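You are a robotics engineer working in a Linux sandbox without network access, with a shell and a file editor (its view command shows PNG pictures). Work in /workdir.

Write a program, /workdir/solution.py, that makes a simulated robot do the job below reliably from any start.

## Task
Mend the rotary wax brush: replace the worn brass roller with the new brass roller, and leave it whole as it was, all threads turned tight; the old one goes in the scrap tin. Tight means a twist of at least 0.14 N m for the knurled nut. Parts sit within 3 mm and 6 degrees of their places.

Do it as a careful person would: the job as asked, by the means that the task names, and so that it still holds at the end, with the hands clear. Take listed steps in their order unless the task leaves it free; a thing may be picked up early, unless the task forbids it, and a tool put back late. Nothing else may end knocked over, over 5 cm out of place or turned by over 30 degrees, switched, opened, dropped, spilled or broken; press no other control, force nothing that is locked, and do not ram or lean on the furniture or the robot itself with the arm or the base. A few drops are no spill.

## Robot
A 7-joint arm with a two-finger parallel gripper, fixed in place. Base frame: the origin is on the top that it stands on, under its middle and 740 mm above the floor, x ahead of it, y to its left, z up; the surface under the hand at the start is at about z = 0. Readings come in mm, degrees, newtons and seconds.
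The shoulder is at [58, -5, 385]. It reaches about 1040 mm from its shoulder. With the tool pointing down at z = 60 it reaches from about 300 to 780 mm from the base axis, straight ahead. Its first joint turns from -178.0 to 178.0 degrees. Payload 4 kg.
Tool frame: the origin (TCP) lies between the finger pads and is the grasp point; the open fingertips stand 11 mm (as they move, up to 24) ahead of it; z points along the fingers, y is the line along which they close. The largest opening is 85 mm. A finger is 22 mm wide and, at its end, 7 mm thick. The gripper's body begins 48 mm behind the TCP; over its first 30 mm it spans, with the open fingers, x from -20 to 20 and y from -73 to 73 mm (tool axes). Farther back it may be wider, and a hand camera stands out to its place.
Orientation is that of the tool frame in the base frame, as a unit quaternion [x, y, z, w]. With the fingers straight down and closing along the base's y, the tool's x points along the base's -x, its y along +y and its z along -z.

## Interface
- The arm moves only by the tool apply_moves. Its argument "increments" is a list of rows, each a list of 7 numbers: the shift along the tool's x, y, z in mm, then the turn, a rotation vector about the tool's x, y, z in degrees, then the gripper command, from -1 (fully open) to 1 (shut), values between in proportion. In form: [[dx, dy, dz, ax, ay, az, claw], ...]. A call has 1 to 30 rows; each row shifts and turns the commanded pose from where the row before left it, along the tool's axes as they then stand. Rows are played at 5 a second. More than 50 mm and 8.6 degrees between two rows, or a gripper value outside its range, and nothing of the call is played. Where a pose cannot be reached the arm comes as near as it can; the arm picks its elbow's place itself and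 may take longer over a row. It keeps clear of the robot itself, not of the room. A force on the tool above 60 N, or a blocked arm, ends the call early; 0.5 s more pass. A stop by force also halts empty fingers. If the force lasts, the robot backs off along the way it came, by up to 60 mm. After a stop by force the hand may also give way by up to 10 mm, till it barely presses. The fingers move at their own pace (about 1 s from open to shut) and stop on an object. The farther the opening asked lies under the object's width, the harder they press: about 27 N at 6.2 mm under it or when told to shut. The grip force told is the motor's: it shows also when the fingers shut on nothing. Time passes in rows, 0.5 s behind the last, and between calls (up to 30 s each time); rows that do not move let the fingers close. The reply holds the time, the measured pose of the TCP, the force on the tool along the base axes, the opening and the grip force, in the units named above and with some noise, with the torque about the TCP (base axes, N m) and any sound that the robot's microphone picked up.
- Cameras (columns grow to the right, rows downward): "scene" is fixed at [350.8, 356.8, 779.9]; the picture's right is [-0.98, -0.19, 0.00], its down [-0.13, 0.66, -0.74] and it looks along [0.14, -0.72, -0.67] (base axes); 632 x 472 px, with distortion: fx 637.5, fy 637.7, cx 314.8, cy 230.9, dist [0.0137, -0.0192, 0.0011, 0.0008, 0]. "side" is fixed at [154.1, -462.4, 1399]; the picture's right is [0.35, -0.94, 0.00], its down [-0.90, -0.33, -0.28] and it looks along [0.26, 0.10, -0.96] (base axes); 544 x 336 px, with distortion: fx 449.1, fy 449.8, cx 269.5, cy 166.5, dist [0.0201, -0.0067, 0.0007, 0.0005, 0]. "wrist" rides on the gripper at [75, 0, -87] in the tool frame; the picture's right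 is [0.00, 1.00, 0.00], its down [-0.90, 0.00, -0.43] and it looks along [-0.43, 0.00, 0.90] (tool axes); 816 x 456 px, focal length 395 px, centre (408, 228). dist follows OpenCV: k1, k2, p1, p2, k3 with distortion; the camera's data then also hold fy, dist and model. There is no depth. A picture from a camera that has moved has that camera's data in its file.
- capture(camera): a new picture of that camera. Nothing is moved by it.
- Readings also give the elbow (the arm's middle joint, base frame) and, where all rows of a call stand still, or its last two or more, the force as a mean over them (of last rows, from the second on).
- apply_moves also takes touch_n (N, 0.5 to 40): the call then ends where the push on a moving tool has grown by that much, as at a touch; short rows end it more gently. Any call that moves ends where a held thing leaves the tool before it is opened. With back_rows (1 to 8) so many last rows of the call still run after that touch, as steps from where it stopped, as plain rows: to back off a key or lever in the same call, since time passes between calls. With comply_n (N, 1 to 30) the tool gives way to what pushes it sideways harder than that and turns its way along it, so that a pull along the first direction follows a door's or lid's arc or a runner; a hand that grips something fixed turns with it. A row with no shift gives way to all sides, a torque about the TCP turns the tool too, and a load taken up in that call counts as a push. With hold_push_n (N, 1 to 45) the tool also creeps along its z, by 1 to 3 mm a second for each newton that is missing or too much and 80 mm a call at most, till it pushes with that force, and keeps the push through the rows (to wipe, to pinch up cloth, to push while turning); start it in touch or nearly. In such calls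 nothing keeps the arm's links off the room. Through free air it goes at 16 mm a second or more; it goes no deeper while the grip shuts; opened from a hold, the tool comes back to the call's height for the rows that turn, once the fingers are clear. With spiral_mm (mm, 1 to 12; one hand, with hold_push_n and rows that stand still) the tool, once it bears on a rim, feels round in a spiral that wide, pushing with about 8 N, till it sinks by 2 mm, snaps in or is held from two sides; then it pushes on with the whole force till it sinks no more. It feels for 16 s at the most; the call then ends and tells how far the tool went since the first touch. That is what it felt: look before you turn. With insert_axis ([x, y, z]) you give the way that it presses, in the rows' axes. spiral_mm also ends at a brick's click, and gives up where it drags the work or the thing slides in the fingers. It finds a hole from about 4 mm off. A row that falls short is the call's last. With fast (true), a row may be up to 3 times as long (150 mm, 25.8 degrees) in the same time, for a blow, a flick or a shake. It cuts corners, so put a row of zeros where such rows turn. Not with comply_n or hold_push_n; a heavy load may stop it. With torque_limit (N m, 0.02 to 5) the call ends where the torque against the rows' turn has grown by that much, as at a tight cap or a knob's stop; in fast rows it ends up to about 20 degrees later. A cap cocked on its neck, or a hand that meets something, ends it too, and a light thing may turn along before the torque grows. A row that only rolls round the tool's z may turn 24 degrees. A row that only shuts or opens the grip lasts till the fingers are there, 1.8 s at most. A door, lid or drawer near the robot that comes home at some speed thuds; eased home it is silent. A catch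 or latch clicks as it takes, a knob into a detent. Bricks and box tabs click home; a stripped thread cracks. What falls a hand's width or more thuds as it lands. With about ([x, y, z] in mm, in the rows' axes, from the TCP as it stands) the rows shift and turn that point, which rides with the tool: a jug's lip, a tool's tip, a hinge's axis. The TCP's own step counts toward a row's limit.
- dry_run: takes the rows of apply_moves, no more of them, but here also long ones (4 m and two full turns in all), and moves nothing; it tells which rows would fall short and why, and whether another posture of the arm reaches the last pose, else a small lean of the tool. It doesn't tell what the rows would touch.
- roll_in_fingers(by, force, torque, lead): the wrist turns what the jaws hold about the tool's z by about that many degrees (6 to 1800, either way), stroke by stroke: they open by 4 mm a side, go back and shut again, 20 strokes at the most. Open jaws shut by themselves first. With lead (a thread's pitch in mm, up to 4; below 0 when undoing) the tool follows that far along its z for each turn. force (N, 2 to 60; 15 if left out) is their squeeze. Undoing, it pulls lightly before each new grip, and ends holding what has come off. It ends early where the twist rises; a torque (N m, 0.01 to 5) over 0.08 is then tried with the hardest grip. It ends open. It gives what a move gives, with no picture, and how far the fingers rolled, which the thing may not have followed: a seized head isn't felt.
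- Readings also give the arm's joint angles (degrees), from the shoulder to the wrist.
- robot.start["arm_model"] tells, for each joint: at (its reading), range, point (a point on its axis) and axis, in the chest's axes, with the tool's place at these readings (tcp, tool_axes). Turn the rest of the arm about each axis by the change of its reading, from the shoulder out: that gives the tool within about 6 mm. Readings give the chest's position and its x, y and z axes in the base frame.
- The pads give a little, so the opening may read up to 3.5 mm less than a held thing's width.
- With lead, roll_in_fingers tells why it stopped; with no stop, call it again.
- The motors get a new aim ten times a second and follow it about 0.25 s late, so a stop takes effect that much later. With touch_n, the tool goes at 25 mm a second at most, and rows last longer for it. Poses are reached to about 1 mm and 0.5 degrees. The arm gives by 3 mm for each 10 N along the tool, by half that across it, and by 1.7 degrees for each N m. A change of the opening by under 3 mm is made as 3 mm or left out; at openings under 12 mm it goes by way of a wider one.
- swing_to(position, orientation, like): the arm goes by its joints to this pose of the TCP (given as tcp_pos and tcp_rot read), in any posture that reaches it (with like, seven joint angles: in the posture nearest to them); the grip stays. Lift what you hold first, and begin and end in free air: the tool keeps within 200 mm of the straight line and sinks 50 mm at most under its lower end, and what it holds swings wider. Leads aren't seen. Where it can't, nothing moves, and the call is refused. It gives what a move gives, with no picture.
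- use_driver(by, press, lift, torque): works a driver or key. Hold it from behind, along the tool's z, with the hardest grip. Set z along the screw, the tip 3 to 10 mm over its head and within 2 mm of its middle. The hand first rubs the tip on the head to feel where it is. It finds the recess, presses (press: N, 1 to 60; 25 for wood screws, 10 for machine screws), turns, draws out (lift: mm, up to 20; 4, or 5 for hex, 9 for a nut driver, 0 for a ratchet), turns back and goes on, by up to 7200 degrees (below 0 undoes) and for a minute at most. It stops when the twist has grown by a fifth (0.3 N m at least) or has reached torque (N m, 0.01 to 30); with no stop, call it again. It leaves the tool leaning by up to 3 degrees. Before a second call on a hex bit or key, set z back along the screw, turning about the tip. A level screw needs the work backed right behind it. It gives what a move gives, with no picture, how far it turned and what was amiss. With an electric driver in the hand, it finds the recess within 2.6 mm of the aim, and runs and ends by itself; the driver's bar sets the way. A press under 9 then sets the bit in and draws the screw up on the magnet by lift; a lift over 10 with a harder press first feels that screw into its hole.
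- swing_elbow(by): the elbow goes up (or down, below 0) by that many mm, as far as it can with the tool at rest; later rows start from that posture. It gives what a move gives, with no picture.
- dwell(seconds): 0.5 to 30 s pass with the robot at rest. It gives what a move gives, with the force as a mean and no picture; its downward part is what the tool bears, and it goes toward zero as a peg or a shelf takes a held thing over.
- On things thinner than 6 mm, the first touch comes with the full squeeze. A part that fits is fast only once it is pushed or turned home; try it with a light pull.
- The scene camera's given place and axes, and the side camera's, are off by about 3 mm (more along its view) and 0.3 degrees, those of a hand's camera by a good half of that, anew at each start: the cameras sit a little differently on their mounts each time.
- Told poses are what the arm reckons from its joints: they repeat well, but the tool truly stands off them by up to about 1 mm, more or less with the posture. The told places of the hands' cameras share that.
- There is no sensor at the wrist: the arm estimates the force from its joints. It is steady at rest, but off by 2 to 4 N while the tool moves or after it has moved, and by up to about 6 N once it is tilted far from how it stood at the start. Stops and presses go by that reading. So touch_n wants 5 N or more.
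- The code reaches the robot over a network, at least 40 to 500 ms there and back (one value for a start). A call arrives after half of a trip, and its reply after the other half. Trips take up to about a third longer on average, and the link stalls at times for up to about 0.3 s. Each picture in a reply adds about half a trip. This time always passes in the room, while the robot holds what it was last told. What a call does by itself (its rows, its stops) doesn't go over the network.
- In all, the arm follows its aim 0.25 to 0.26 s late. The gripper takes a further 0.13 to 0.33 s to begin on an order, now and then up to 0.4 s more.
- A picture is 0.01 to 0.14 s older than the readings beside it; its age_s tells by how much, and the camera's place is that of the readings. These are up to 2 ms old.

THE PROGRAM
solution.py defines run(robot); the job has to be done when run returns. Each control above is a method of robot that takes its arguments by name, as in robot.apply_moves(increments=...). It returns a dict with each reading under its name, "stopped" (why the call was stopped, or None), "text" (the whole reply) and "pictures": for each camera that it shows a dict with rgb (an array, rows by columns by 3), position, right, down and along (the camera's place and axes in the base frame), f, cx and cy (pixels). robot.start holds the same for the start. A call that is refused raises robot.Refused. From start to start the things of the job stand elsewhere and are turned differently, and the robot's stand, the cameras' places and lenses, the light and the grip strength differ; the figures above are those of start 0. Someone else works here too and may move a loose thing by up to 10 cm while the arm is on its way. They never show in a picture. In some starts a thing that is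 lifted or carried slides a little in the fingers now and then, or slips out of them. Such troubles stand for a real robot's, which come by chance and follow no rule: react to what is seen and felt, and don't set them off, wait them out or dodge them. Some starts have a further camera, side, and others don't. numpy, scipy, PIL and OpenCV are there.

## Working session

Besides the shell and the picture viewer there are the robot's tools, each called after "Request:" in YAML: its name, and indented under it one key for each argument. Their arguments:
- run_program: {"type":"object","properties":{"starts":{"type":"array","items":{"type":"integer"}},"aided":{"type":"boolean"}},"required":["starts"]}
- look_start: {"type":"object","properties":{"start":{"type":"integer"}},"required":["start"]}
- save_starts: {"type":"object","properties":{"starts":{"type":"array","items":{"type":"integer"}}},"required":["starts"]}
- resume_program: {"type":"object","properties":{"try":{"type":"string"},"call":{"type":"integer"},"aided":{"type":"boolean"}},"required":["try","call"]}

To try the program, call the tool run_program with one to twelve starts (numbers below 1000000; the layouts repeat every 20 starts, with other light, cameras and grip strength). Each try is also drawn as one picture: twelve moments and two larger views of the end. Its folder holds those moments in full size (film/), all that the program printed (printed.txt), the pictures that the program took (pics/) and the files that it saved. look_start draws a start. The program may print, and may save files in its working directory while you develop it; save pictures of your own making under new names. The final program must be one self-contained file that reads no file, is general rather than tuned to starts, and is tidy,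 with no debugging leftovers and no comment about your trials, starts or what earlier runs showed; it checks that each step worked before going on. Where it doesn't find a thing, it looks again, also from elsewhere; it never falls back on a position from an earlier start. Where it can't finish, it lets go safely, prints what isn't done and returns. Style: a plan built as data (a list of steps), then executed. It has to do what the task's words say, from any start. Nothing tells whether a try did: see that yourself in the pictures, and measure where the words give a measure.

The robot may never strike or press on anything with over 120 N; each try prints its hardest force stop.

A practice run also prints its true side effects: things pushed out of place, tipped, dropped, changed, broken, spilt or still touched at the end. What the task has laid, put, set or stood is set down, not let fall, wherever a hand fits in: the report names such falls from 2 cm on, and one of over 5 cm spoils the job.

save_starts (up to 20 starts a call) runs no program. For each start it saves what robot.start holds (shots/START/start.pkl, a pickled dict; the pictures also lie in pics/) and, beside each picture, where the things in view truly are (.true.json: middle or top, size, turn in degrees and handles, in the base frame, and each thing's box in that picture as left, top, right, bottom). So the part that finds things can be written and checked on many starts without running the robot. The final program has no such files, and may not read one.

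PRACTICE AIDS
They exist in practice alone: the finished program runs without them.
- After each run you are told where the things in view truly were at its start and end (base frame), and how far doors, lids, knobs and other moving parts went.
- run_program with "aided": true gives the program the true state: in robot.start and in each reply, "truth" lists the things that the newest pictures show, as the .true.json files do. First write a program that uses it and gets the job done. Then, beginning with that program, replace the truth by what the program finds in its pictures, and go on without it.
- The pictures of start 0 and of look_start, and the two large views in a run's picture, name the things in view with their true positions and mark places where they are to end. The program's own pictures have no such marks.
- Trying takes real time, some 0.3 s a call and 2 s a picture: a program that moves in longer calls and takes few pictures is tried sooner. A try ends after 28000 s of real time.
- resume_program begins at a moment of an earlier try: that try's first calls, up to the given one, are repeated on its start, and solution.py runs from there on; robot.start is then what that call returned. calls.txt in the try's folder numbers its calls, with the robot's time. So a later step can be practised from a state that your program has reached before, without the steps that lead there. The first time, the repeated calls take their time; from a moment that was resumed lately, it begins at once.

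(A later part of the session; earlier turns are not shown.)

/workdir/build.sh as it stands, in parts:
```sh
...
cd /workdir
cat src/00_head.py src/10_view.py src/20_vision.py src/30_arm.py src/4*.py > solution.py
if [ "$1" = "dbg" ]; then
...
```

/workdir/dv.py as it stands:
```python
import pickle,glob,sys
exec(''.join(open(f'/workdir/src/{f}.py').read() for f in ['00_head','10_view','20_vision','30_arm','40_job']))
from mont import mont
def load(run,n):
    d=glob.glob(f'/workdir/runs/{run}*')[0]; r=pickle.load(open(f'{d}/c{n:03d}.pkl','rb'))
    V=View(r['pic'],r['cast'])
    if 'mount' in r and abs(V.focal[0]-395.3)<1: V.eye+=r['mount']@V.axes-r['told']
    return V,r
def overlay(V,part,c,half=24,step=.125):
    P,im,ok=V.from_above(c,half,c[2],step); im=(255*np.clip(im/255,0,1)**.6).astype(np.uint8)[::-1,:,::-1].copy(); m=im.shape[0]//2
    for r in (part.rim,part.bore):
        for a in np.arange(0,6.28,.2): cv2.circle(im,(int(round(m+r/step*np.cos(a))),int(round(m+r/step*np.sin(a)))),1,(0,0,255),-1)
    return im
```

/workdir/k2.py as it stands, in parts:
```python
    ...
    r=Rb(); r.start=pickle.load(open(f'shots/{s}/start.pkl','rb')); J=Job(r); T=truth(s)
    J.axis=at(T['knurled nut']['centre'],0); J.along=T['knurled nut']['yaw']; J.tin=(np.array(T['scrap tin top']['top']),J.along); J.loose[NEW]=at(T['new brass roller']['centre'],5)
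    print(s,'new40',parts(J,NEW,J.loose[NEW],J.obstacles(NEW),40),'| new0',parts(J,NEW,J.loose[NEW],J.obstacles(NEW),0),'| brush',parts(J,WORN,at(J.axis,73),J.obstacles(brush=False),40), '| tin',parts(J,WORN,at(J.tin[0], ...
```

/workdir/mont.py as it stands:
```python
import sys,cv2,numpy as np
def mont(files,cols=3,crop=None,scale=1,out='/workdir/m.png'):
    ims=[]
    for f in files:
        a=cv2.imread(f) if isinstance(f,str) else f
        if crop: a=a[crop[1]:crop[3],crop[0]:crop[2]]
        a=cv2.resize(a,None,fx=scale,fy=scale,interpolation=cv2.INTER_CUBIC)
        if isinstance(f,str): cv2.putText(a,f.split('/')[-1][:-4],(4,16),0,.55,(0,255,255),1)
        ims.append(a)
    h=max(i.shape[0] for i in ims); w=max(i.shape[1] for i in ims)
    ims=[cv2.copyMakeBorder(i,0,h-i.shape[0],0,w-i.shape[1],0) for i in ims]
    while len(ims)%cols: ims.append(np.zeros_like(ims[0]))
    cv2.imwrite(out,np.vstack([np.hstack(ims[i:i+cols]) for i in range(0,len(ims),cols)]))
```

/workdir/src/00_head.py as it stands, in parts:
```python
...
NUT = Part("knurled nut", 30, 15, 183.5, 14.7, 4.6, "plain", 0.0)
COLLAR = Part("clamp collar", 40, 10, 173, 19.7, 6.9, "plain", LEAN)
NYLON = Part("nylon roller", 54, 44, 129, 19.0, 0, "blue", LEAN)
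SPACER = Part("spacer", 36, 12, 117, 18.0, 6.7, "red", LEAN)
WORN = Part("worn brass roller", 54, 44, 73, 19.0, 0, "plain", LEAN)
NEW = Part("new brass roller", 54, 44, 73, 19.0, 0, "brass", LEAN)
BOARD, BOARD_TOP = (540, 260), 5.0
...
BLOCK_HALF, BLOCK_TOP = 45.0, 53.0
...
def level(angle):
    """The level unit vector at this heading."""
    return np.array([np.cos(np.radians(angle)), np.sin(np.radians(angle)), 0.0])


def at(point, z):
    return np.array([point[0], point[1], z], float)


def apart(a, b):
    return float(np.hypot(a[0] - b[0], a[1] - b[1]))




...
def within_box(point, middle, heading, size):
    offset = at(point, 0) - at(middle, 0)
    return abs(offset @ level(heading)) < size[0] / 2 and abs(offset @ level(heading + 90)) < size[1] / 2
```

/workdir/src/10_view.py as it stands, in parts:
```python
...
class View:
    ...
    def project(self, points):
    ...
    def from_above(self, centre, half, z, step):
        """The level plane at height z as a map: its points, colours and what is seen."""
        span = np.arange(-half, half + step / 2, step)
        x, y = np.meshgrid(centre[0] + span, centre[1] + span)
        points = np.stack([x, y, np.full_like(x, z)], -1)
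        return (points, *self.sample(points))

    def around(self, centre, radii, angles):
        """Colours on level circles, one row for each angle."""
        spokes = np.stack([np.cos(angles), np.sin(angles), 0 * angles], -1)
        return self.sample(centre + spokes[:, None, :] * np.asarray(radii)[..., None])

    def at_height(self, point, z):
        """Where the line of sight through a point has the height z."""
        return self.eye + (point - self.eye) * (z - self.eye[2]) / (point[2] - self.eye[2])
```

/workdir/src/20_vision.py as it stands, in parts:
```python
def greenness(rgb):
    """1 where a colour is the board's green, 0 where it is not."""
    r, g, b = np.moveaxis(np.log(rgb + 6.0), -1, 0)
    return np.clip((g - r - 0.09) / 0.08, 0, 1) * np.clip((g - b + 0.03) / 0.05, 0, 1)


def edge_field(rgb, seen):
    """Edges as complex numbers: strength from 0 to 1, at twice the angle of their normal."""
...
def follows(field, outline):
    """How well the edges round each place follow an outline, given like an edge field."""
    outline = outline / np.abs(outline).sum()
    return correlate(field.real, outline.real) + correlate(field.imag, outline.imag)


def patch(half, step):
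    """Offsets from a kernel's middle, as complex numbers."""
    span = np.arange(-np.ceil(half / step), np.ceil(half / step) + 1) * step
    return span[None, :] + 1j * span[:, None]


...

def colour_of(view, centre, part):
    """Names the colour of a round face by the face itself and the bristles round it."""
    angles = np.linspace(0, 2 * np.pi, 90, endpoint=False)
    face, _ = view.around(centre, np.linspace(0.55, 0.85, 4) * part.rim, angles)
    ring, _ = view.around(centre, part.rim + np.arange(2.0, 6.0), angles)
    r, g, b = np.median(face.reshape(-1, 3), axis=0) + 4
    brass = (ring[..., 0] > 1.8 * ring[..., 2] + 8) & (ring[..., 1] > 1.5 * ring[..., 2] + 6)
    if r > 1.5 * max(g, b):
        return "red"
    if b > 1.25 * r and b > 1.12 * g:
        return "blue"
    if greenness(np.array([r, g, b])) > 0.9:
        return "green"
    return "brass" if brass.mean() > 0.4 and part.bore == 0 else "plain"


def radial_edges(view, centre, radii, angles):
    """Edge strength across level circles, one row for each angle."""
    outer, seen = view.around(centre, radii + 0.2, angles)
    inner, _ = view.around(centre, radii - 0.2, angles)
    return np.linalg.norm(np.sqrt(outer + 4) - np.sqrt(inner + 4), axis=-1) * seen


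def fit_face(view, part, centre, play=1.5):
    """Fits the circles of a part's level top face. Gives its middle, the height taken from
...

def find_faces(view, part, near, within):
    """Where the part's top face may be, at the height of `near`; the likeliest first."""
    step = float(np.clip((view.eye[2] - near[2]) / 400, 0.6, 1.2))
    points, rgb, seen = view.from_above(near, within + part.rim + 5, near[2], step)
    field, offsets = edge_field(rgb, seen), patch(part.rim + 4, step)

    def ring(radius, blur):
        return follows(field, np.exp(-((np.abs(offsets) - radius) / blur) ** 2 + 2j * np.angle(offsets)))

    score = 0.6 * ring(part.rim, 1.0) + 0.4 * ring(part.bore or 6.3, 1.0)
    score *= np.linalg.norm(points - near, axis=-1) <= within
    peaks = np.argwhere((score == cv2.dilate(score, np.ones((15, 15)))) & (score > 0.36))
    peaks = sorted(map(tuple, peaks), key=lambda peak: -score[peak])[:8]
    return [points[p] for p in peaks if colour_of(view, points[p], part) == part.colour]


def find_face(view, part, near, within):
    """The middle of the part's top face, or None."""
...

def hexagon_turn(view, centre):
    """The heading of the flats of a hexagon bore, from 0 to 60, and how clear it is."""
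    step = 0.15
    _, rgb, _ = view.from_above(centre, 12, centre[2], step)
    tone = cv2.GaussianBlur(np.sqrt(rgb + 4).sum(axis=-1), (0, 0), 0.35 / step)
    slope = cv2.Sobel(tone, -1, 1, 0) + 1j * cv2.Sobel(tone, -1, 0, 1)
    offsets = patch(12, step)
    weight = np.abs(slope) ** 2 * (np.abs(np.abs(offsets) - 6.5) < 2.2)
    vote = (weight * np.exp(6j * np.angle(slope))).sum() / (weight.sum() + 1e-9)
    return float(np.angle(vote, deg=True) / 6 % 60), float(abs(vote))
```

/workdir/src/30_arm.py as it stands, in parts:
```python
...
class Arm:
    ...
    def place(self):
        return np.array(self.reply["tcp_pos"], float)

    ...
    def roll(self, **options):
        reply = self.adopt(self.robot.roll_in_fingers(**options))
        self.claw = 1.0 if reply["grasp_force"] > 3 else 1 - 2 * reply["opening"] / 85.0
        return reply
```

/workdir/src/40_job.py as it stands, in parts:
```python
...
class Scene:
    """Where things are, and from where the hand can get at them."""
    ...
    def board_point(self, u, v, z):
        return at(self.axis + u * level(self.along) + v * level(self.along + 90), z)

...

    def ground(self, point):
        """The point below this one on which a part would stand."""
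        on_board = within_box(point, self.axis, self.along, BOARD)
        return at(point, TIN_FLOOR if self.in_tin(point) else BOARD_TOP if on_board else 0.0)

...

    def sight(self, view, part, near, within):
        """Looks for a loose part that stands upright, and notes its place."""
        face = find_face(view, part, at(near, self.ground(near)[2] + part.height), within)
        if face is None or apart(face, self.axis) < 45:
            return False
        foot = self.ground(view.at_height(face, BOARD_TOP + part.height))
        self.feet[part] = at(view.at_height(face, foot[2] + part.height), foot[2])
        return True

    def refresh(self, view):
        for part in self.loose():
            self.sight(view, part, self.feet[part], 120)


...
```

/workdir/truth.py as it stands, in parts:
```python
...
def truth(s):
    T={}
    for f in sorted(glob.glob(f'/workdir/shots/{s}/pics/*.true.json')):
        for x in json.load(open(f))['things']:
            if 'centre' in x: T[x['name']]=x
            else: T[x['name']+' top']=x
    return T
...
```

```bash
cd /workdir && cat > ev.py <<'E'
"""offline detection check: every part with truth in every saved wrist picture"""
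from dv import *
import re,collections
from multiprocessing import Pool
PARTS={'new brass roller':NEW,'brush spacer':SPACER,'nylon roller':NYLON,'clamp collar':COLLAR,'knurled nut':NUT,'worn brass roller':WORN}
FIX={'012_start0':3.9,'012_start1':4.6,'012_start2':4.2,'012_start3':1.6}
def one(a):
    run,n=a; V,r=load(run,n); out=[]
    if abs(V.focal[0]-395.3)>1 or not np.any(r['mount']): return out
    V.eye+=FIX.get(run,0)*np.array([0,-30.2,-110.8])/114.8@V.axes
    T={x['name']:x for x in r['truth'] or [] if 'centre' in x}
    for name,p in PARTS.items():
        if name in T and T[name]['tilt']<4:
            top=np.array(T[name]['centre'])+[0,0,p.height/2]
            px=V.project(top); held=r['held']==p.name; shaft=apart(top,r['axis'])<10 and not held
            if shaft or not(40<px[0]<776 and 40<px[1]<330): continue
            d=V.eye[2]-top[2]
            if not held and np.linalg.norm(px-[408,340])<75 and r['held']: continue
            f=find_face(V,p,top+[3,2,0],16 if held else 100)
            ok=f is not None and apart(V.at_height(f,top[2]),top)<3+d/100
            out.append((run,n,p.name,'held' if held else 'near' if d<230 else 'far',ok,None if f is None else np.round(f-top,1).tolist(),np.round(px).tolist(),round(d)))
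    if 'overviews' in r['who'] or 'survey' in r['who']:
        for name,p in PARTS.items():
            for g in find_faces(V,p,at(r['axis'],5+p.height),400):
                c,sh=fit_face(V,p,g)
                f=find_face(V,p,g,2)
                if f is not None and (name not in T or apart(V.at_height(f,T[name]['centre'][2]+p.height/2),T[name]['centre'])>12):
                    near=[k for k in T if apart(V.at_height(f,T[k]['centre'][2]+T[k]['size'][2]/2),T[k]['centre'])<15]
                    out.append((run,n,p.name,'FALSE',False,np.round(f).tolist(),near,round(sh,2)))
    return out
if __name__=='__main__':
    jobs=[(d.split('/')[-1],int(f[-7:-4])) for pat in sys.argv[1:] for d in sorted(glob.glob(f'/workdir/runs/{pat}*')) for f in sorted(glob.glob(d+'/c*.pkl'))]
    R=[x for o in Pool(2).map(one,jobs) for x in o]
    C=collections.defaultdict(list)
    for x in R: C[x[3],x[2]].append(x[4])
    for k in sorted(C): print(k,sum(C[k]),'/',len(C[k]))
    for x in R:
        if not x[4] and (x[3]!='far' or x[5] is not None): print(x)
E
export OMP_NUM_THREADS=1; time python3 ev.py 012 | head -70
```

```text
('FALSE', 'clamp collar') 0 / 53
('FALSE', 'knurled nut') 0 / 27
('FALSE', 'worn brass roller') 0 / 50
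('far', 'clamp collar') 27 / 27
('far', 'knurled nut') 51 / 56
('far', 'new brass roller') 24 / 34
('far', 'nylon roller') 40 / 40
('far', 'spacer') 15 / 15
('far', 'worn brass roller') 12 / 16
('held', 'clamp collar') 6 / 6
('held', 'knurled nut') 6 / 6
('held', 'new brass roller') 33 / 33
('held', 'nylon roller') 4 / 4
('held', 'spacer') 8 / 8
('held', 'worn brass roller') 2 / 7
('near', 'clamp collar') 19 / 19
('near', 'knurled nut') 12 / 12
('near', 'new brass roller') 49 / 49
('near', 'nylon roller') 11 / 11
('near', 'spacer') 21 / 21
('near', 'worn brass roller') 11 / 11
('012_start0', 82, 'clamp collar', 'FALSE', False, [319.0, -130.0, 15.0], ['new brass roller'], 0.94)
('012_start0', 82, 'clamp collar', 'FALSE', False, [198.0, -435.0, 48.0], [], 0.66)
('012_start0', 82, 'knurled nut', 'FALSE', False, [376.0, -304.0, 22.0], [], 0.84)
('012_start0', 82, 'knurled nut', 'FALSE', False, [249.0, -509.0, 53.0], [], 0.72)
('012_start0', 82, 'worn brass roller', 'FALSE', False, [471.0, -283.0, 55.0], ['clamp collar'], 1.0)
('012_start0', 82, 'worn brass roller', 'FALSE', False, [313.0, -146.0, 51.0], ['new brass roller'], 0.92)
('012_start0', 82, 'worn brass roller', 'FALSE', False, [196.0, -429.0, 29.0], [], 0.72)
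('012_start0', 82, 'worn brass roller', 'FALSE', False, [198.0, -437.0, 47.0], [], 0.75)
('012_start0', 82, 'worn brass roller', 'FALSE', False, [300.0, -176.0, 77.0], [], 0.77)
('012_start0', 114, 'worn brass roller', 'held', False, None, [411.0, 329.0], 115)
('012_start0', 115, 'worn brass roller', 'held', False, None, [410.0, 329.0], 114)
('012_start0', 119, 'knurled nut', 'far', np.False_, [-76.8, -10.1, 2.7], [370.0, 267.0], 486)
('012_start0', 119, 'clamp collar', 'FALSE', False, [295.0, -124.0, 15.0], ['new brass roller'], 0.95)
('012_start0', 119, 'clamp collar', 'FALSE', False, [420.0, -600.0, -18.0], [], 0.59)
('012_start0', 119, 'knurled nut', 'FALSE', False, [304.0, -432.0, 20.0], [], 0.71)
('012_start0', 119, 'knurled nut', 'FALSE', False, [161.0, -551.0, 24.0], [], 0.77)
('012_start0', 119, 'knurled nut', 'FALSE', False, [277.0, -628.0, 20.0], [], 0.55)
('012_start0', 119, 'worn brass roller', 'FALSE', False, [491.0, -281.0, 50.0], ['clamp collar'], 1.0)
('012_start0', 119, 'worn brass roller', 'FALSE', False, [400.0, -595.0, 59.0], [], 0.51)
('012_start0', 119, 'worn brass roller', 'FALSE', False, [435.0, -567.0, 52.0], [], 0.5)
('012_start0', 126, 'knurled nut', 'far', np.False_, [-77.9, -12.1, -1.9], [369.0, 267.0], 486)
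('012_start0', 126, 'clamp collar', 'FALSE', False, [297.0, -126.0, 17.0], ['new brass roller'], 0.92)
('012_start0', 126, 'clamp collar', 'FALSE', False, [381.0, -631.0, -9.0], [], 0.56)
('012_start0', 126, 'knurled nut', 'FALSE', False, [302.0, -434.0, 14.0], [], 0.7)
('012_start0', 126, 'knurled nut', 'FALSE', False, [211.0, -232.0, 45.0], [], 0.84)
('012_start0', 126, 'knurled nut', 'FALSE', False, [317.0, -426.0, -12.0], [], 0.59)
('012_start0', 126, 'worn brass roller', 'FALSE', False, [491.0, -281.0, 46.0], ['clamp collar'], 0.99)
('012_start0', 126, 'worn brass roller', 'FALSE', False, [401.0, -595.0, 61.0], [], 0.53)
('012_start0', 126, 'worn brass roller', 'FALSE', False, [435.0, -570.0, 50.0], [], 0.52)
('012_start0', 140, 'clamp collar', 'FALSE', False, [297.0, -126.0, 18.0], ['new brass roller'], 0.94)
('012_start0', 140, 'clamp collar', 'FALSE', False, [514.0, -407.0, 21.0], ['worn brass roller', 'scrap tin'], 0.93)
('012_start0', 140, 'clamp collar', 'FALSE', False, [313.0, -168.0, 28.0], [], 0.85)
('012_start0', 140, 'knurled nut', 'FALSE', False, [273.0, -618.0, 25.0], [], 0.79)
('012_start0', 140, 'worn brass roller', 'FALSE', False, [492.0, -281.0, 49.0], ['clamp collar'], 1.0)
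('012_start0', 140, 'worn brass roller', 'FALSE', False, [163.0, -423.0, 19.0], [], 0.54)
('012_start0', 140, 'worn brass roller', 'FALSE', False, [317.0, -172.0, 39.0], [], 0.86)
('012_start0', 197, 'worn brass roller', 'far', np.False_, [-34.3, 2.4, 19.9], [198.0, 271.0], 454)
('012_start0', 197, 'clamp collar', 'FALSE', False, [531.0, -411.0, 31.0], ['worn brass roller'], 0.85)
('012_start0', 197, 'clamp collar', 'FALSE', False, [197.0, -436.0, 43.0], [], 0.67)
('012_start0', 197, 'worn brass roller', 'FALSE', False, [473.0, -282.0, 52.0], ['clamp collar'], 1.0)
('012_start0', 197, 'worn brass roller', 'FALSE', False, [198.0, -436.0, 49.0], [], 0.78)
('012_start0', 208, 'clamp collar', 'FALSE', False, [535.0, -412.0, 25.0], ['worn brass roller'], 0.78)
('012_start0', 208, 'clamp collar', 'FALSE', False, [197.0, -436.0, 43.0], [], 0.67)
('012_start0', 208, 'worn brass roller', 'FALSE', False, [473.0, -282.0, 51.0], ['clamp collar'], 0.99)
('012_start0', 208, 'worn brass roller', 'FALSE', False, [199.0, -432.0, 61.0], [], 0.76)
('012_start0', 219, 'clamp collar', 'FALSE', False, [531.0, -411.0, 32.0], ['worn brass roller'], 0.79)
('012_start0', 219, 'clamp collar', 'FALSE', False, [191.0, -436.0, -19.0], [], 0.75)
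('012_start0', 219, 'clamp collar', 'FALSE', False, [197.0, -435.0, 48.0], [], 0.7)
('012_start0', 219, 'knurled nut', 'FALSE', False, [249.0, -508.0, 50.0], [], 0.74)
real	0m37.761s
user	1m5.586s
sys	0m4.543s
```

```bash
cd /workdir && cat > ev2.py <<'E'
from ev import *
rows=collections.defaultdict(list); ims=[]
for pat in sys.argv[1:]:
  for d in sorted(glob.glob(f'/workdir/runs/{pat}*')):
    run=d.split('/')[-1]; shown=set()
    for f in sorted(glob.glob(d+'/c*.pkl')):
        n=int(f[-7:-4]); V,r=load(run,n)
        V.eye+=FIX.get(run,0)*np.array([0,-30.2,-110.8])/114.8@V.axes
        T={x['name']:x for x in r['truth'] or [] if 'centre' in x}
        for name,p in PARTS.items():
            if name not in T or T[name]['tilt']>4 or r.get('axis') is None: continue
            top=np.array(T[name]['centre'])+[0,0,p.height/2]; px=V.project(top); held=r['held']==p.name
            if apart(top,r['axis'])<10 and not held or not(40<px[0]<776 and 40<px[1]<(350 if held else 290)): continue
            c,sh=fit_face(V,p,top,3)
            if sh<.5: continue
            an=np.linspace(0,2*np.pi,90,endpoint=False)
            face=V.around(c,np.linspace(.55,.85,4)*p.rim,an)[0]; ring=V.around(c,p.rim+np.arange(2.,6.),an)[0]; hole=V.around(c,np.array([0.5,1.5,2.5]),an)[0]
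            L=lambda a:np.log(a+6.); fl=L(face).mean(-1).mean(1); rl=L(ring).mean(-1).mean(1)
            m=lambda a:np.median(L(a).reshape(-1,3),axis=0)
            F,R,H=m(face),m(ring),m(hole)
            kind='held' if held else 'near' if V.eye[2]-top[2]<230 else 'far'
            rows[p.name,kind].append([F.mean(),F[0]-F[2],F[1]-F[0],R.mean(),R[0]-R[2],R[1]-R[0],H.mean()-F.mean(),np.median(np.abs(fl-np.roll(fl,4))),np.median(np.abs(rl-np.roll(rl,2))),np.mean(greenness(ring)),sh])
            if kind=='far' and p.name not in shown and 'overviews' in r['who']:
                shown.add(p.name); im=overlay(V,p,c,36,.36); cv2.putText(im,f"{run[4:]} {n} {colour_of(V,c,p)}",(4,14),0,.45,(0,255,255),1); ims.append(im)
np.set_printoptions(precision=2,suppress=True,linewidth=200)
print('faceL r-b g-r | ringL r-b g-r | hole | facerough ringrough green share')
for k in sorted(rows):
    a=np.array(rows[k]); print(k,len(a)); print('   ',a.min(0)); print('   ',a.max(0))
mont(ims,7)
E
python3 ev2.py 012
```

```text
faceL r-b g-r | ringL r-b g-r | hole | facerough ringrough green share
('clamp collar', 'far') 21
    [ 5.23 -0.13  0.    4.42 -0.2   0.18 -2.09  0.    0.02  0.55  0.56]
    [ 5.56 -0.05  0.05  4.91 -0.09  0.26 -0.32  0.01  0.04  1.    0.94]
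('clamp collar', 'held') 6
    [ 4.07 -0.12 -0.12  3.77 -0.18 -0.07 -1.48  0.01  0.04  0.4   0.77]
    [ 5.51  0.21  0.05  4.57  0.28  0.28 -0.09  0.07  0.07  0.68  0.94]
('clamp collar', 'near') 4
    [ 4.91 -0.09 -0.03  4.43 -0.22  0.28 -1.22  0.01  0.02  1.    0.64]
    [ 5.23  0.03  0.03  4.7  -0.16  0.31 -1.17  0.01  0.03  1.    0.86]
('knurled nut', 'far') 55
    [ 3.42 -0.09 -0.13  3.79 -0.2  -0.1  -1.93  0.01  0.02  0.15  0.51]
    [4.9  0.29 0.03 4.84 0.23 0.32 1.06 0.16 0.11 1.   0.95]
('knurled nut', 'held') 6
    [ 2.61 -0.08 -0.12  3.52 -0.08 -0.03 -1.09  0.07  0.09  0.05  0.67]
    [ 3.56  0.2   0.02  3.92  0.1   0.11 -0.33  0.11  0.14  0.38  0.87]
('knurled nut', 'near') 10
    [ 3.76 -0.1  -0.05  4.14 -0.2   0.24 -1.85  0.01  0.03  0.81  0.65]
    [ 4.11  0.02  0.02  4.5  -0.1   0.3  -1.22  0.03  0.05  1.    0.85]
('new brass roller', 'far') 32
    [ 3.92 -0.12 -0.02  4.26  0.31 -0.27 -2.93  0.    0.39  0.    0.8 ]
    [ 5.03 -0.02  0.04  5.18  1.18 -0.06 -1.61  0.03  0.85  0.    0.98]
('new brass roller', 'held') 40
    [ 2.7  -0.08 -0.02  3.37  0.95 -0.41 -1.4   0.03  0.37  0.    0.98]
    [ 4.66  0.05  0.05  4.9   1.61 -0.16  0.79  0.13  0.69  0.    1.  ]
('new brass roller', 'near') 4
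    [ 3.78 -0.12 -0.02  4.32  0.92 -0.24 -2.31  0.01  0.29  0.    0.92]
    [ 4.29 -0.03  0.04  4.63  1.14 -0.18 -1.44  0.03  0.62  0.    0.95]
('nylon roller', 'far') 38
    [ 4.39 -1.3   0.28  4.98 -0.08 -0.02 -2.53  0.    0.14  0.    0.82]
    [ 5.1  -0.77  0.62  5.42 -0.02  0.03 -1.43  0.02  0.55  0.01  1.  ]
('nylon roller', 'held') 6
    [ 3.42 -1.27  0.33  4.02 -0.06 -0.03 -0.7   0.02  0.41  0.    0.99]
    [ 4.85 -0.82  0.5   5.2   0.11  0.02  1.03  0.07  0.74  0.    1.  ]
('nylon roller', 'near') 4
    [ 4.38 -1.28  0.57  5.1  -0.05 -0.02 -1.54  0.01  0.23  0.    0.83]
    [ 4.86 -1.19  0.61  5.42 -0.01  0.02 -1.18  0.02  0.43  0.01  0.96]
('spacer', 'far') 14
    [ 4.58  0.44 -1.02  4.4  -0.1   0.06 -1.78  0.01  0.02  0.39  0.89]
    [ 5.23  1.04 -0.45  4.91  0.03  0.19 -0.87  0.02  0.04  0.65  1.  ]
('spacer', 'held') 8
    [ 3.04  0.89 -1.55  3.31 -0.06 -0.12 -0.27  0.03  0.05  0.18  0.77]
    [ 4.5   1.73 -0.92  4.26  0.35  0.24  1.3   0.1   0.11  0.62  0.89]
('spacer', 'near') 6
    [ 4.38  1.19 -1.34  4.55 -0.13  0.17 -1.93  0.01  0.02  0.67  0.65]
    [ 4.63  1.39 -1.13  4.72 -0.06  0.22 -0.69  0.02  0.03  0.77  0.78]
('worn brass roller', 'far') 14
    [ 3.91 -0.13 -0.04  4.31  0.1  -0.12 -2.48  0.01  0.17  0.    0.72]
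    [ 4.46  0.01  0.05  4.67  0.25 -0.05 -1.32  0.03  0.26  0.    0.88]
('worn brass roller', 'held') 9
    [ 2.74  0.07 -0.1   2.97  0.23 -0.21  1.47  0.04  0.34  0.    0.88]
    [ 3.06  0.2  -0.04  3.57  0.48 -0.1   1.9   0.09  0.4   0.09  0.98]
('worn brass roller', 'near') 5
    [ 3.83 -0.03 -0.03  4.19  0.33 -0.16 -1.38  0.02  0.24  0.    0.9 ]
    [ 3.94 -0.02 -0.02  4.29  0.37 -0.11 -1.26  0.02  0.28  0.    0.96]
```

View /workdir/m.png

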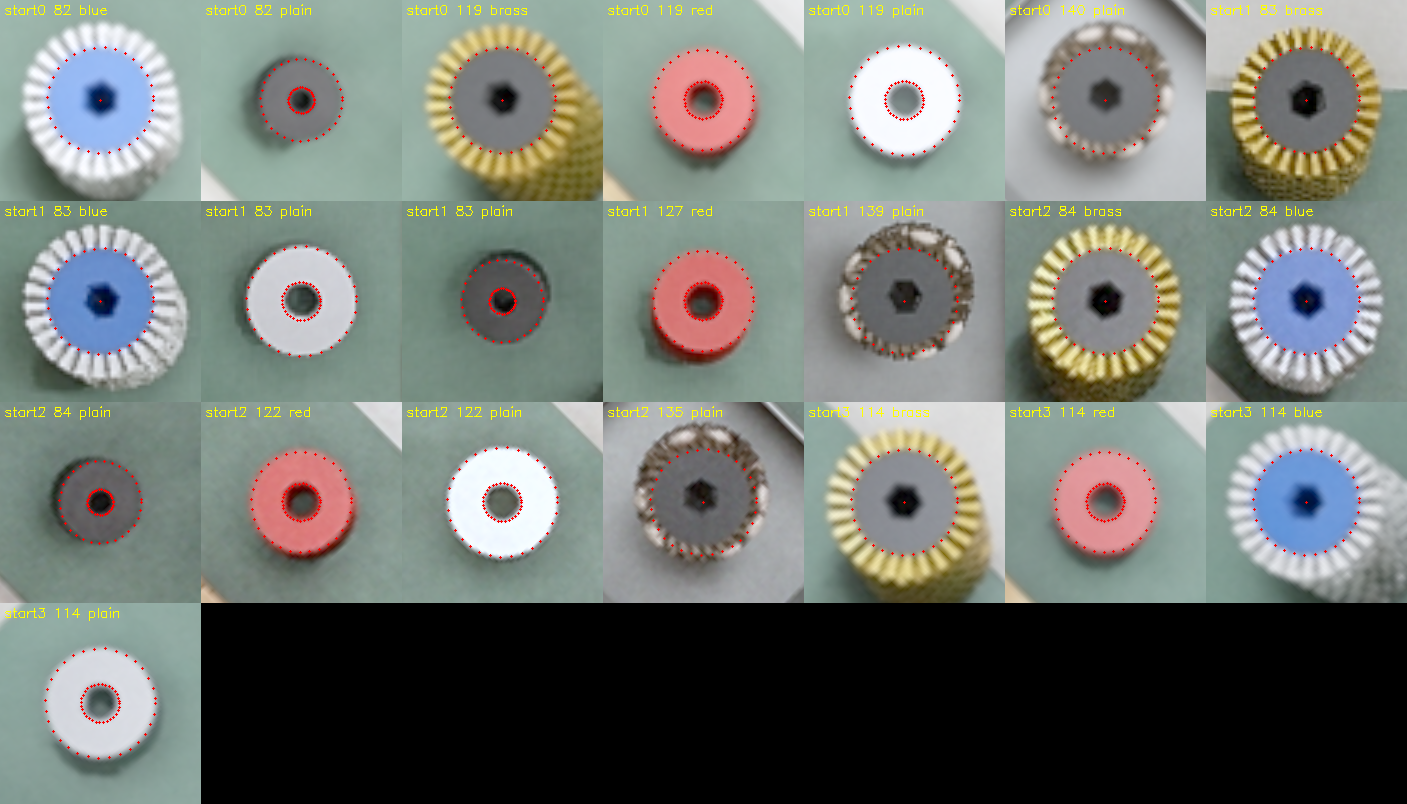

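```bash
cd /workdir && python3 - <<'E'
p='src/20_vision.py'; s=open(p).read()
a=s.index('def colour_of'); b=s.index('def radial_edges')
s=s[:a]+'''def face_and_ring(view, centre, part):
    """Colours on a part's top face and just outside it, one row for each 4 degrees."""
    angles = np.linspace(0, 2 * np.pi, 90, endpoint=False)
    return (view.around(centre, np.linspace(0.55, 0.85, 4) * part.rim, angles)[0],
            view.around(centre, part.rim + np.arange(2.0, 6.0), angles)[0])


def colour_of(view, centre, part):
    """Names the colour of a round face by the face itself and the bristles round it."""
    face, ring = (np.median(np.log(c + 6).reshape(-1, 3), axis=0) for c in face_and_ring(view, centre, part))
    r, g, b = face
    if r > max(g, b) + 0.3:
        return "red"
    if b > r + 0.35 and b > g + 0.12:
        return "blue"
    if greenness(np.exp(face) - 6) > 0.9:
        return "green"
    return "brass" if ring[0] - ring[2] > r - b + 0.62 and part.bore == 0 else "plain"


def stands_free(view, centre, part):
    """Whether a face is smooth, with bristles round it for a roller and bare ground for the rest."""
    face, ring = (np.log(c + 14).mean(axis=(1, 2)) for c in face_and_ring(view, centre, part))
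    rough_face, rough_ring = (np.median(np.abs(c - np.roll(c, n))) for c, n in ((face, 4), (ring, 2)))
    if part.bore == 0:
        return rough_face < 0.06 and rough_ring > 0.07
    return rough_face < 0.06 and rough_ring < 0.09 and abs(np.median(face) - np.median(ring)) > 0.08


'''+s[b:]
a=s.index('def find_faces'); b=s.index('def hexagon_turn')
s=s[:a]+'''def round_spots(view, part, near, within):
    """Where the part's top face may be, at the height of `near`; the likeliest first."""
    step = float(np.clip((view.eye[2] - near[2]) / 400, 0.6, 1.2))
    points, rgb, seen = view.from_above(near, within + part.rim + 5, near[2], step)
    field, offsets = edge_field(rgb, seen), patch(part.rim + 4, step)

    def ring(radius):
        return follows(field, np.exp(-(np.abs(offsets) - radius) ** 2 + 2j * np.angle(offsets)))

    score = 0.6 * np.max([ring(part.rim * scale) for scale in (0.96, 1.0, 1.04)], axis=0)
    score = (score + 0.4 * ring(part.bore or 6.3)) * (np.linalg.norm(points - near, axis=-1) <= within)
    peaks = np.argwhere((score == cv2.dilate(score, np.ones((15, 15)))) & (score > 0.3))
    return [points[p] for p in sorted(map(tuple, peaks), key=lambda peak: -score[peak])[:14]]


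def find_faces(view, part, near, within):
    """Gives, one by one, the middles of round faces that have the part's size and colour."""
    for guess in round_spots(view, part, near, within) + [near]:
        if colour_of(view, guess, part) == part.colour:
            centre, share = fit_face(view, part, guess)
            if share > 0.5 and abs(centre[2] - near[2]) < 4 + 0.04 * (view.eye[2] - near[2]):
                yield centre


def find_face(view, part, near, within):
    return next(find_faces(view, part, near, within), None)


'''+s[b:]
open(p,'w').write(s)
p='src/40_job.py'; s=open(p).read()
a=s.index('    def sight('); b=s.index('    def refresh')
s=s[:a]+'''    def sight(self, view, part, near, within):
        """Looks for a loose part that stands upright, and notes its place."""
        for face in find_faces(view, part, at(near, self.ground(near)[2] + part.height), within):
            foot = self.ground(view.at_height(face, BOARD_TOP + part.height))
            foot = at(view.at_height(face, foot[2] + part.height), foot[2])
            if self.is_open(foot) and stands_free(view, face, part):
                self.feet[part] = foot
                return True
        return False

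'''+s[b:]
s=s.replace('''    def ground(self, point):''','''    def is_open(self, point):
        """Whether a loose part can lie here: not in the brush's block, and before the leaflet."""
        block = within_box(point, self.axis, self.along, (2 * BLOCK_HALF, 2 * BLOCK_HALF))
        return not block and not within_box(point, self.board_point(0, 400, 0), self.along, (520, 420))

    def ground(self, point):''')
open(p,'w').write(s)
E
cat > ev.py <<'E'
"""offline detection check: every part with truth in every saved wrist picture"""
from dv import *
import re,collections
from multiprocessing import Pool
PARTS={'new brass roller':NEW,'brush spacer':SPACER,'nylon roller':NYLON,'clamp collar':COLLAR,'knurled nut':NUT,'worn brass roller':WORN}
FIX={'012_start0':3.9,'012_start1':4.6,'012_start2':4.2,'012_start3':1.6}
def scene_of(run,r):
    from truth import truth
    T=truth(int(run.split('start')[1])%20); t=T['scrap tin top']
    return Scene(None,r['axis'],t['yaw'] if (r['axis']-t['top'])[:2]@level(t['yaw'])[:2]>0 else t['yaw']+180,(np.array(t['top'],float),t['yaw']))
def one(a):
    run,n=a; V,r=load(run,n); out=[]
    if abs(V.focal[0]-395.3)>1 or not np.any(r['mount']): return out
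    V.eye+=FIX.get(run,0)*np.array([0,-30.2,-110.8])/114.8@V.axes
    T={x['name']:x for x in r['truth'] or [] if 'centre' in x}; S=scene_of(run,r)
    for name,p in PARTS.items():
        top=np.array(T[name]['centre'])+[0,0,p.height/2] if name in T else None
        held=r['held']==p.name
        if name in T and T[name]['tilt']<4:
            px=V.project(top); shaft=apart(top,r['axis'])<10 and not held; d=V.eye[2]-top[2]
            between=d<140 and np.linalg.norm(px-[408,330])<60
            if not shaft and 40<px[0]<776 and 40<px[1]<(290 if not(held or between) else 400) and not(r['held'] and not held and np.linalg.norm(px-[408,340])<130):
                if held: f=find_face(V,p,top+[.5,.5,0],16); f=None if f is None else V.at_height(f,top[2])
                else: f=S.feet[p]+[0,0,p.height] if S.sight(V,p,top+[30,20,0],100) else None
                ok=f is not None and apart(f,top)<3+d/100
                out.append((run,n,p.name,'held' if held else 'between' if between else 'near' if d<230 else 'far',bool(ok),None if f is None else np.round(f-top,1).tolist(),np.round(px).tolist(),round(d)))
        if 'overviews' in r['who'] or 'survey' in r['who']:
            for f in find_faces(V,p,at(r['axis'],5+p.height),400):
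                g=V.at_height(f,5+p.height)
                if S.is_open(g) and stands_free(V,f,p) and (top is None or apart(V.at_height(f,top[2]),top)>12):
                    near=[k for k in T if apart(V.at_height(f,T[k]['centre'][2]+T[k]['size'][2]/2),T[k]['centre'])<15]
                    out.append((run,n,p.name,'FALSE',False,np.round(f).tolist(),np.round(V.project(f)).tolist(),near))
    return out
if __name__=='__main__':
    jobs=[(d.split('/')[-1],int(f[-7:-4])) for pat in sys.argv[1:] for d in sorted(glob.glob(f'/workdir/runs/{pat}*')) for f in sorted(glob.glob(d+'/c*.pkl'))]
    R=[x for o in Pool(2).map(one,jobs) for x in o]
    C=collections.defaultdict(list)
    for x in R: C[x[3],x[2].split()[0]].append(x[4])
    print({k:f'{sum(C[k])}/{len(C[k])}' for k in sorted(C)})
    bad=[x for x in R if not x[4]]; bad.sort(key=lambda x:x[3]=='far'); ims=[]
    for x in bad[:40]:
        V,r=load(x[0],x[1]); u,v=map(int,x[6]); w=45 if x[3] in('far','FALSE') else 110
        a=cv2.copyMakeBorder(r['pic']['rgb'][:,:,::-1],w,w,w,w,0)[max(v,0):v+2*w,max(u,0):u+2*w]; a=(255*(cv2.resize(a,(170,170))/255)**.6).astype(np.uint8)
        cv2.putText(a,f'{x[0][9:]} {x[1]} {x[2][:5]} {x[3]}',(2,12),0,.42,(0,255,255),1); ims.append(a)
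    if ims: mont(ims,8)
E
export OMP_NUM_THREADS=1; time python3 ev.py 012
```

```text
{('FALSE', 'clamp'): '0/1', ('FALSE', 'knurled'): '0/1', ('FALSE', 'worn'): '0/2', ('between', 'clamp'): '1/1', ('between', 'knurled'): '1/1', ('between', 'new'): '19/20', ('between', 'nylon'): '1/1', ('between', 'spacer'): '1/2', ('far', 'clamp'): '20/20', ('far', 'knurled'): '51/51', ('far', 'new'): '16/25', ('far', 'nylon'): '38/38', ('far', 'spacer'): '11/13', ('far', 'worn'): '1/14', ('held', 'clamp'): '6/6', ('held', 'knurled'): '6/6', ('held', 'new'): '40/40', ('held', 'nylon'): '6/6', ('held', 'spacer'): '8/8', ('held', 'worn'): '9/9', ('near', 'clamp'): '4/4', ('near', 'knurled'): '10/10', ('near', 'new'): '4/4', ('near', 'nylon'): '4/4', ('near', 'spacer'): '4/6', ('near', 'worn'): '5/5'}
real	0m42.302s
user	1m15.844s
sys	0m3.685s
```

View /workdir/m.png

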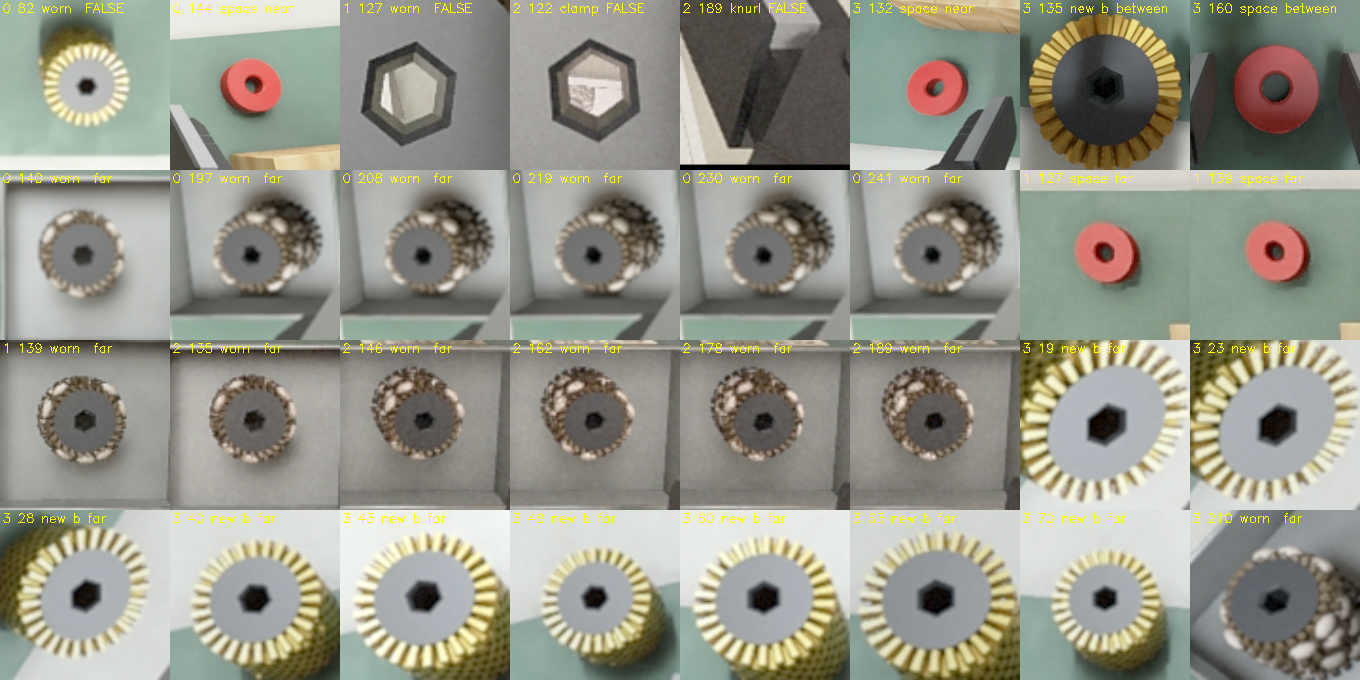

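```bash
cd /workdir && cat > t3.py <<'E'
from ev import *
for run,n,name in [('012_start0',140,'worn brass roller'),('012_start0',197,'worn brass roller'),('012_start2',135,'worn brass roller'),('012_start2',117,'worn brass roller'),('012_start0',114,'worn brass roller'),('012_start3',210,'worn brass roller'),('012_start3',19,'new brass roller'),('012_start3',60,'new brass roller'),('012_start3',135,'new brass roller'),('012_start0',82,'new brass roller')]:
    V,r=load(run,n); V.eye+=FIX.get(run,0)*np.array([0,-30.2,-110.8])/114.8@V.axes; p=PARTS[name]
    top=np.array([x for x in r['truth'] if x['name']==name][0]['centre'])+[0,0,22]
    sp=round_spots(V,p,top+[30,20,0],100); k=[i for i,g in enumerate(sp) if apart(g,top)<5]
    c,sh=fit_face(V,p,sp[k[0]] if k else top); f,ring=face_and_ring(V,c,p); L=np.log(ring+6); F=np.median(np.log(f+6).reshape(-1,3),axis=0)
    fl,rl=(np.log(x+14).mean(axis=(1,2)) for x in (f,ring))
    print(run,n,k,len(sp),(c-top).round(1),round(sh,2),colour_of(V,c,p),stands_free(V,c,p),'rough',np.median(abs(fl-np.roll(fl,4))).round(3),np.median(abs(rl-np.roll(rl,2))).round(3),'g-b',(np.percentile(L[...,1]-L[...,2],[50,75,90])-(F[1]-F[2])).round(2))
E
python3 t3.py
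```

```text
012_start0 140 [0] 1 [ 1.   6.1 31.9] 0.75 plain True rough 0.009 0.175 g-b [0.1  0.16 0.21]
012_start0 197 [0] 4 [-18.2   5.2  32.3] 0.8 plain True rough 0.006 0.213 g-b [0.13 0.23 0.32]
012_start2 135 [0] 3 [ 0.5  6.4 28.3] 0.7 plain True rough 0.014 0.276 g-b [0.13 0.23 0.31]
012_start2 117 [2] 3 [0.3 1.4 0.4] 0.89 plain True rough 0.057 0.283 g-b [0.09 0.18 0.27]
012_start0 114 [1] 2 [0.1 0.  0.5] 0.94 plain True rough 0.044 0.306 g-b [0.12 0.19 0.24]
012_start3 210 [0] 3 [-8.3  8.8 20.3] 0.75 plain True rough 0.008 0.157 g-b [0.11 0.31 0.4 ]
012_start3 19 [0] 3 [-1.7 -1.7  3.4] 0.89 plain True rough 0.003 0.584 g-b [0.33 0.48 0.81]
012_start3 60 [0] 3 [-1.1 -1.8  1.8] 0.91 plain True rough 0.009 0.519 g-b [0.49 0.66 0.97]
012_start3 135 [0] 2 [0.6 0.5 0.6] 1.0 brass False rough 0.126 0.289 g-b [1.08 1.21 1.37]
012_start0 82 [0] 3 [ 1.2 -2.2  1.5] 0.91 plain True rough 0.005 0.247 g-b [0.33 0.42 0.51]
```

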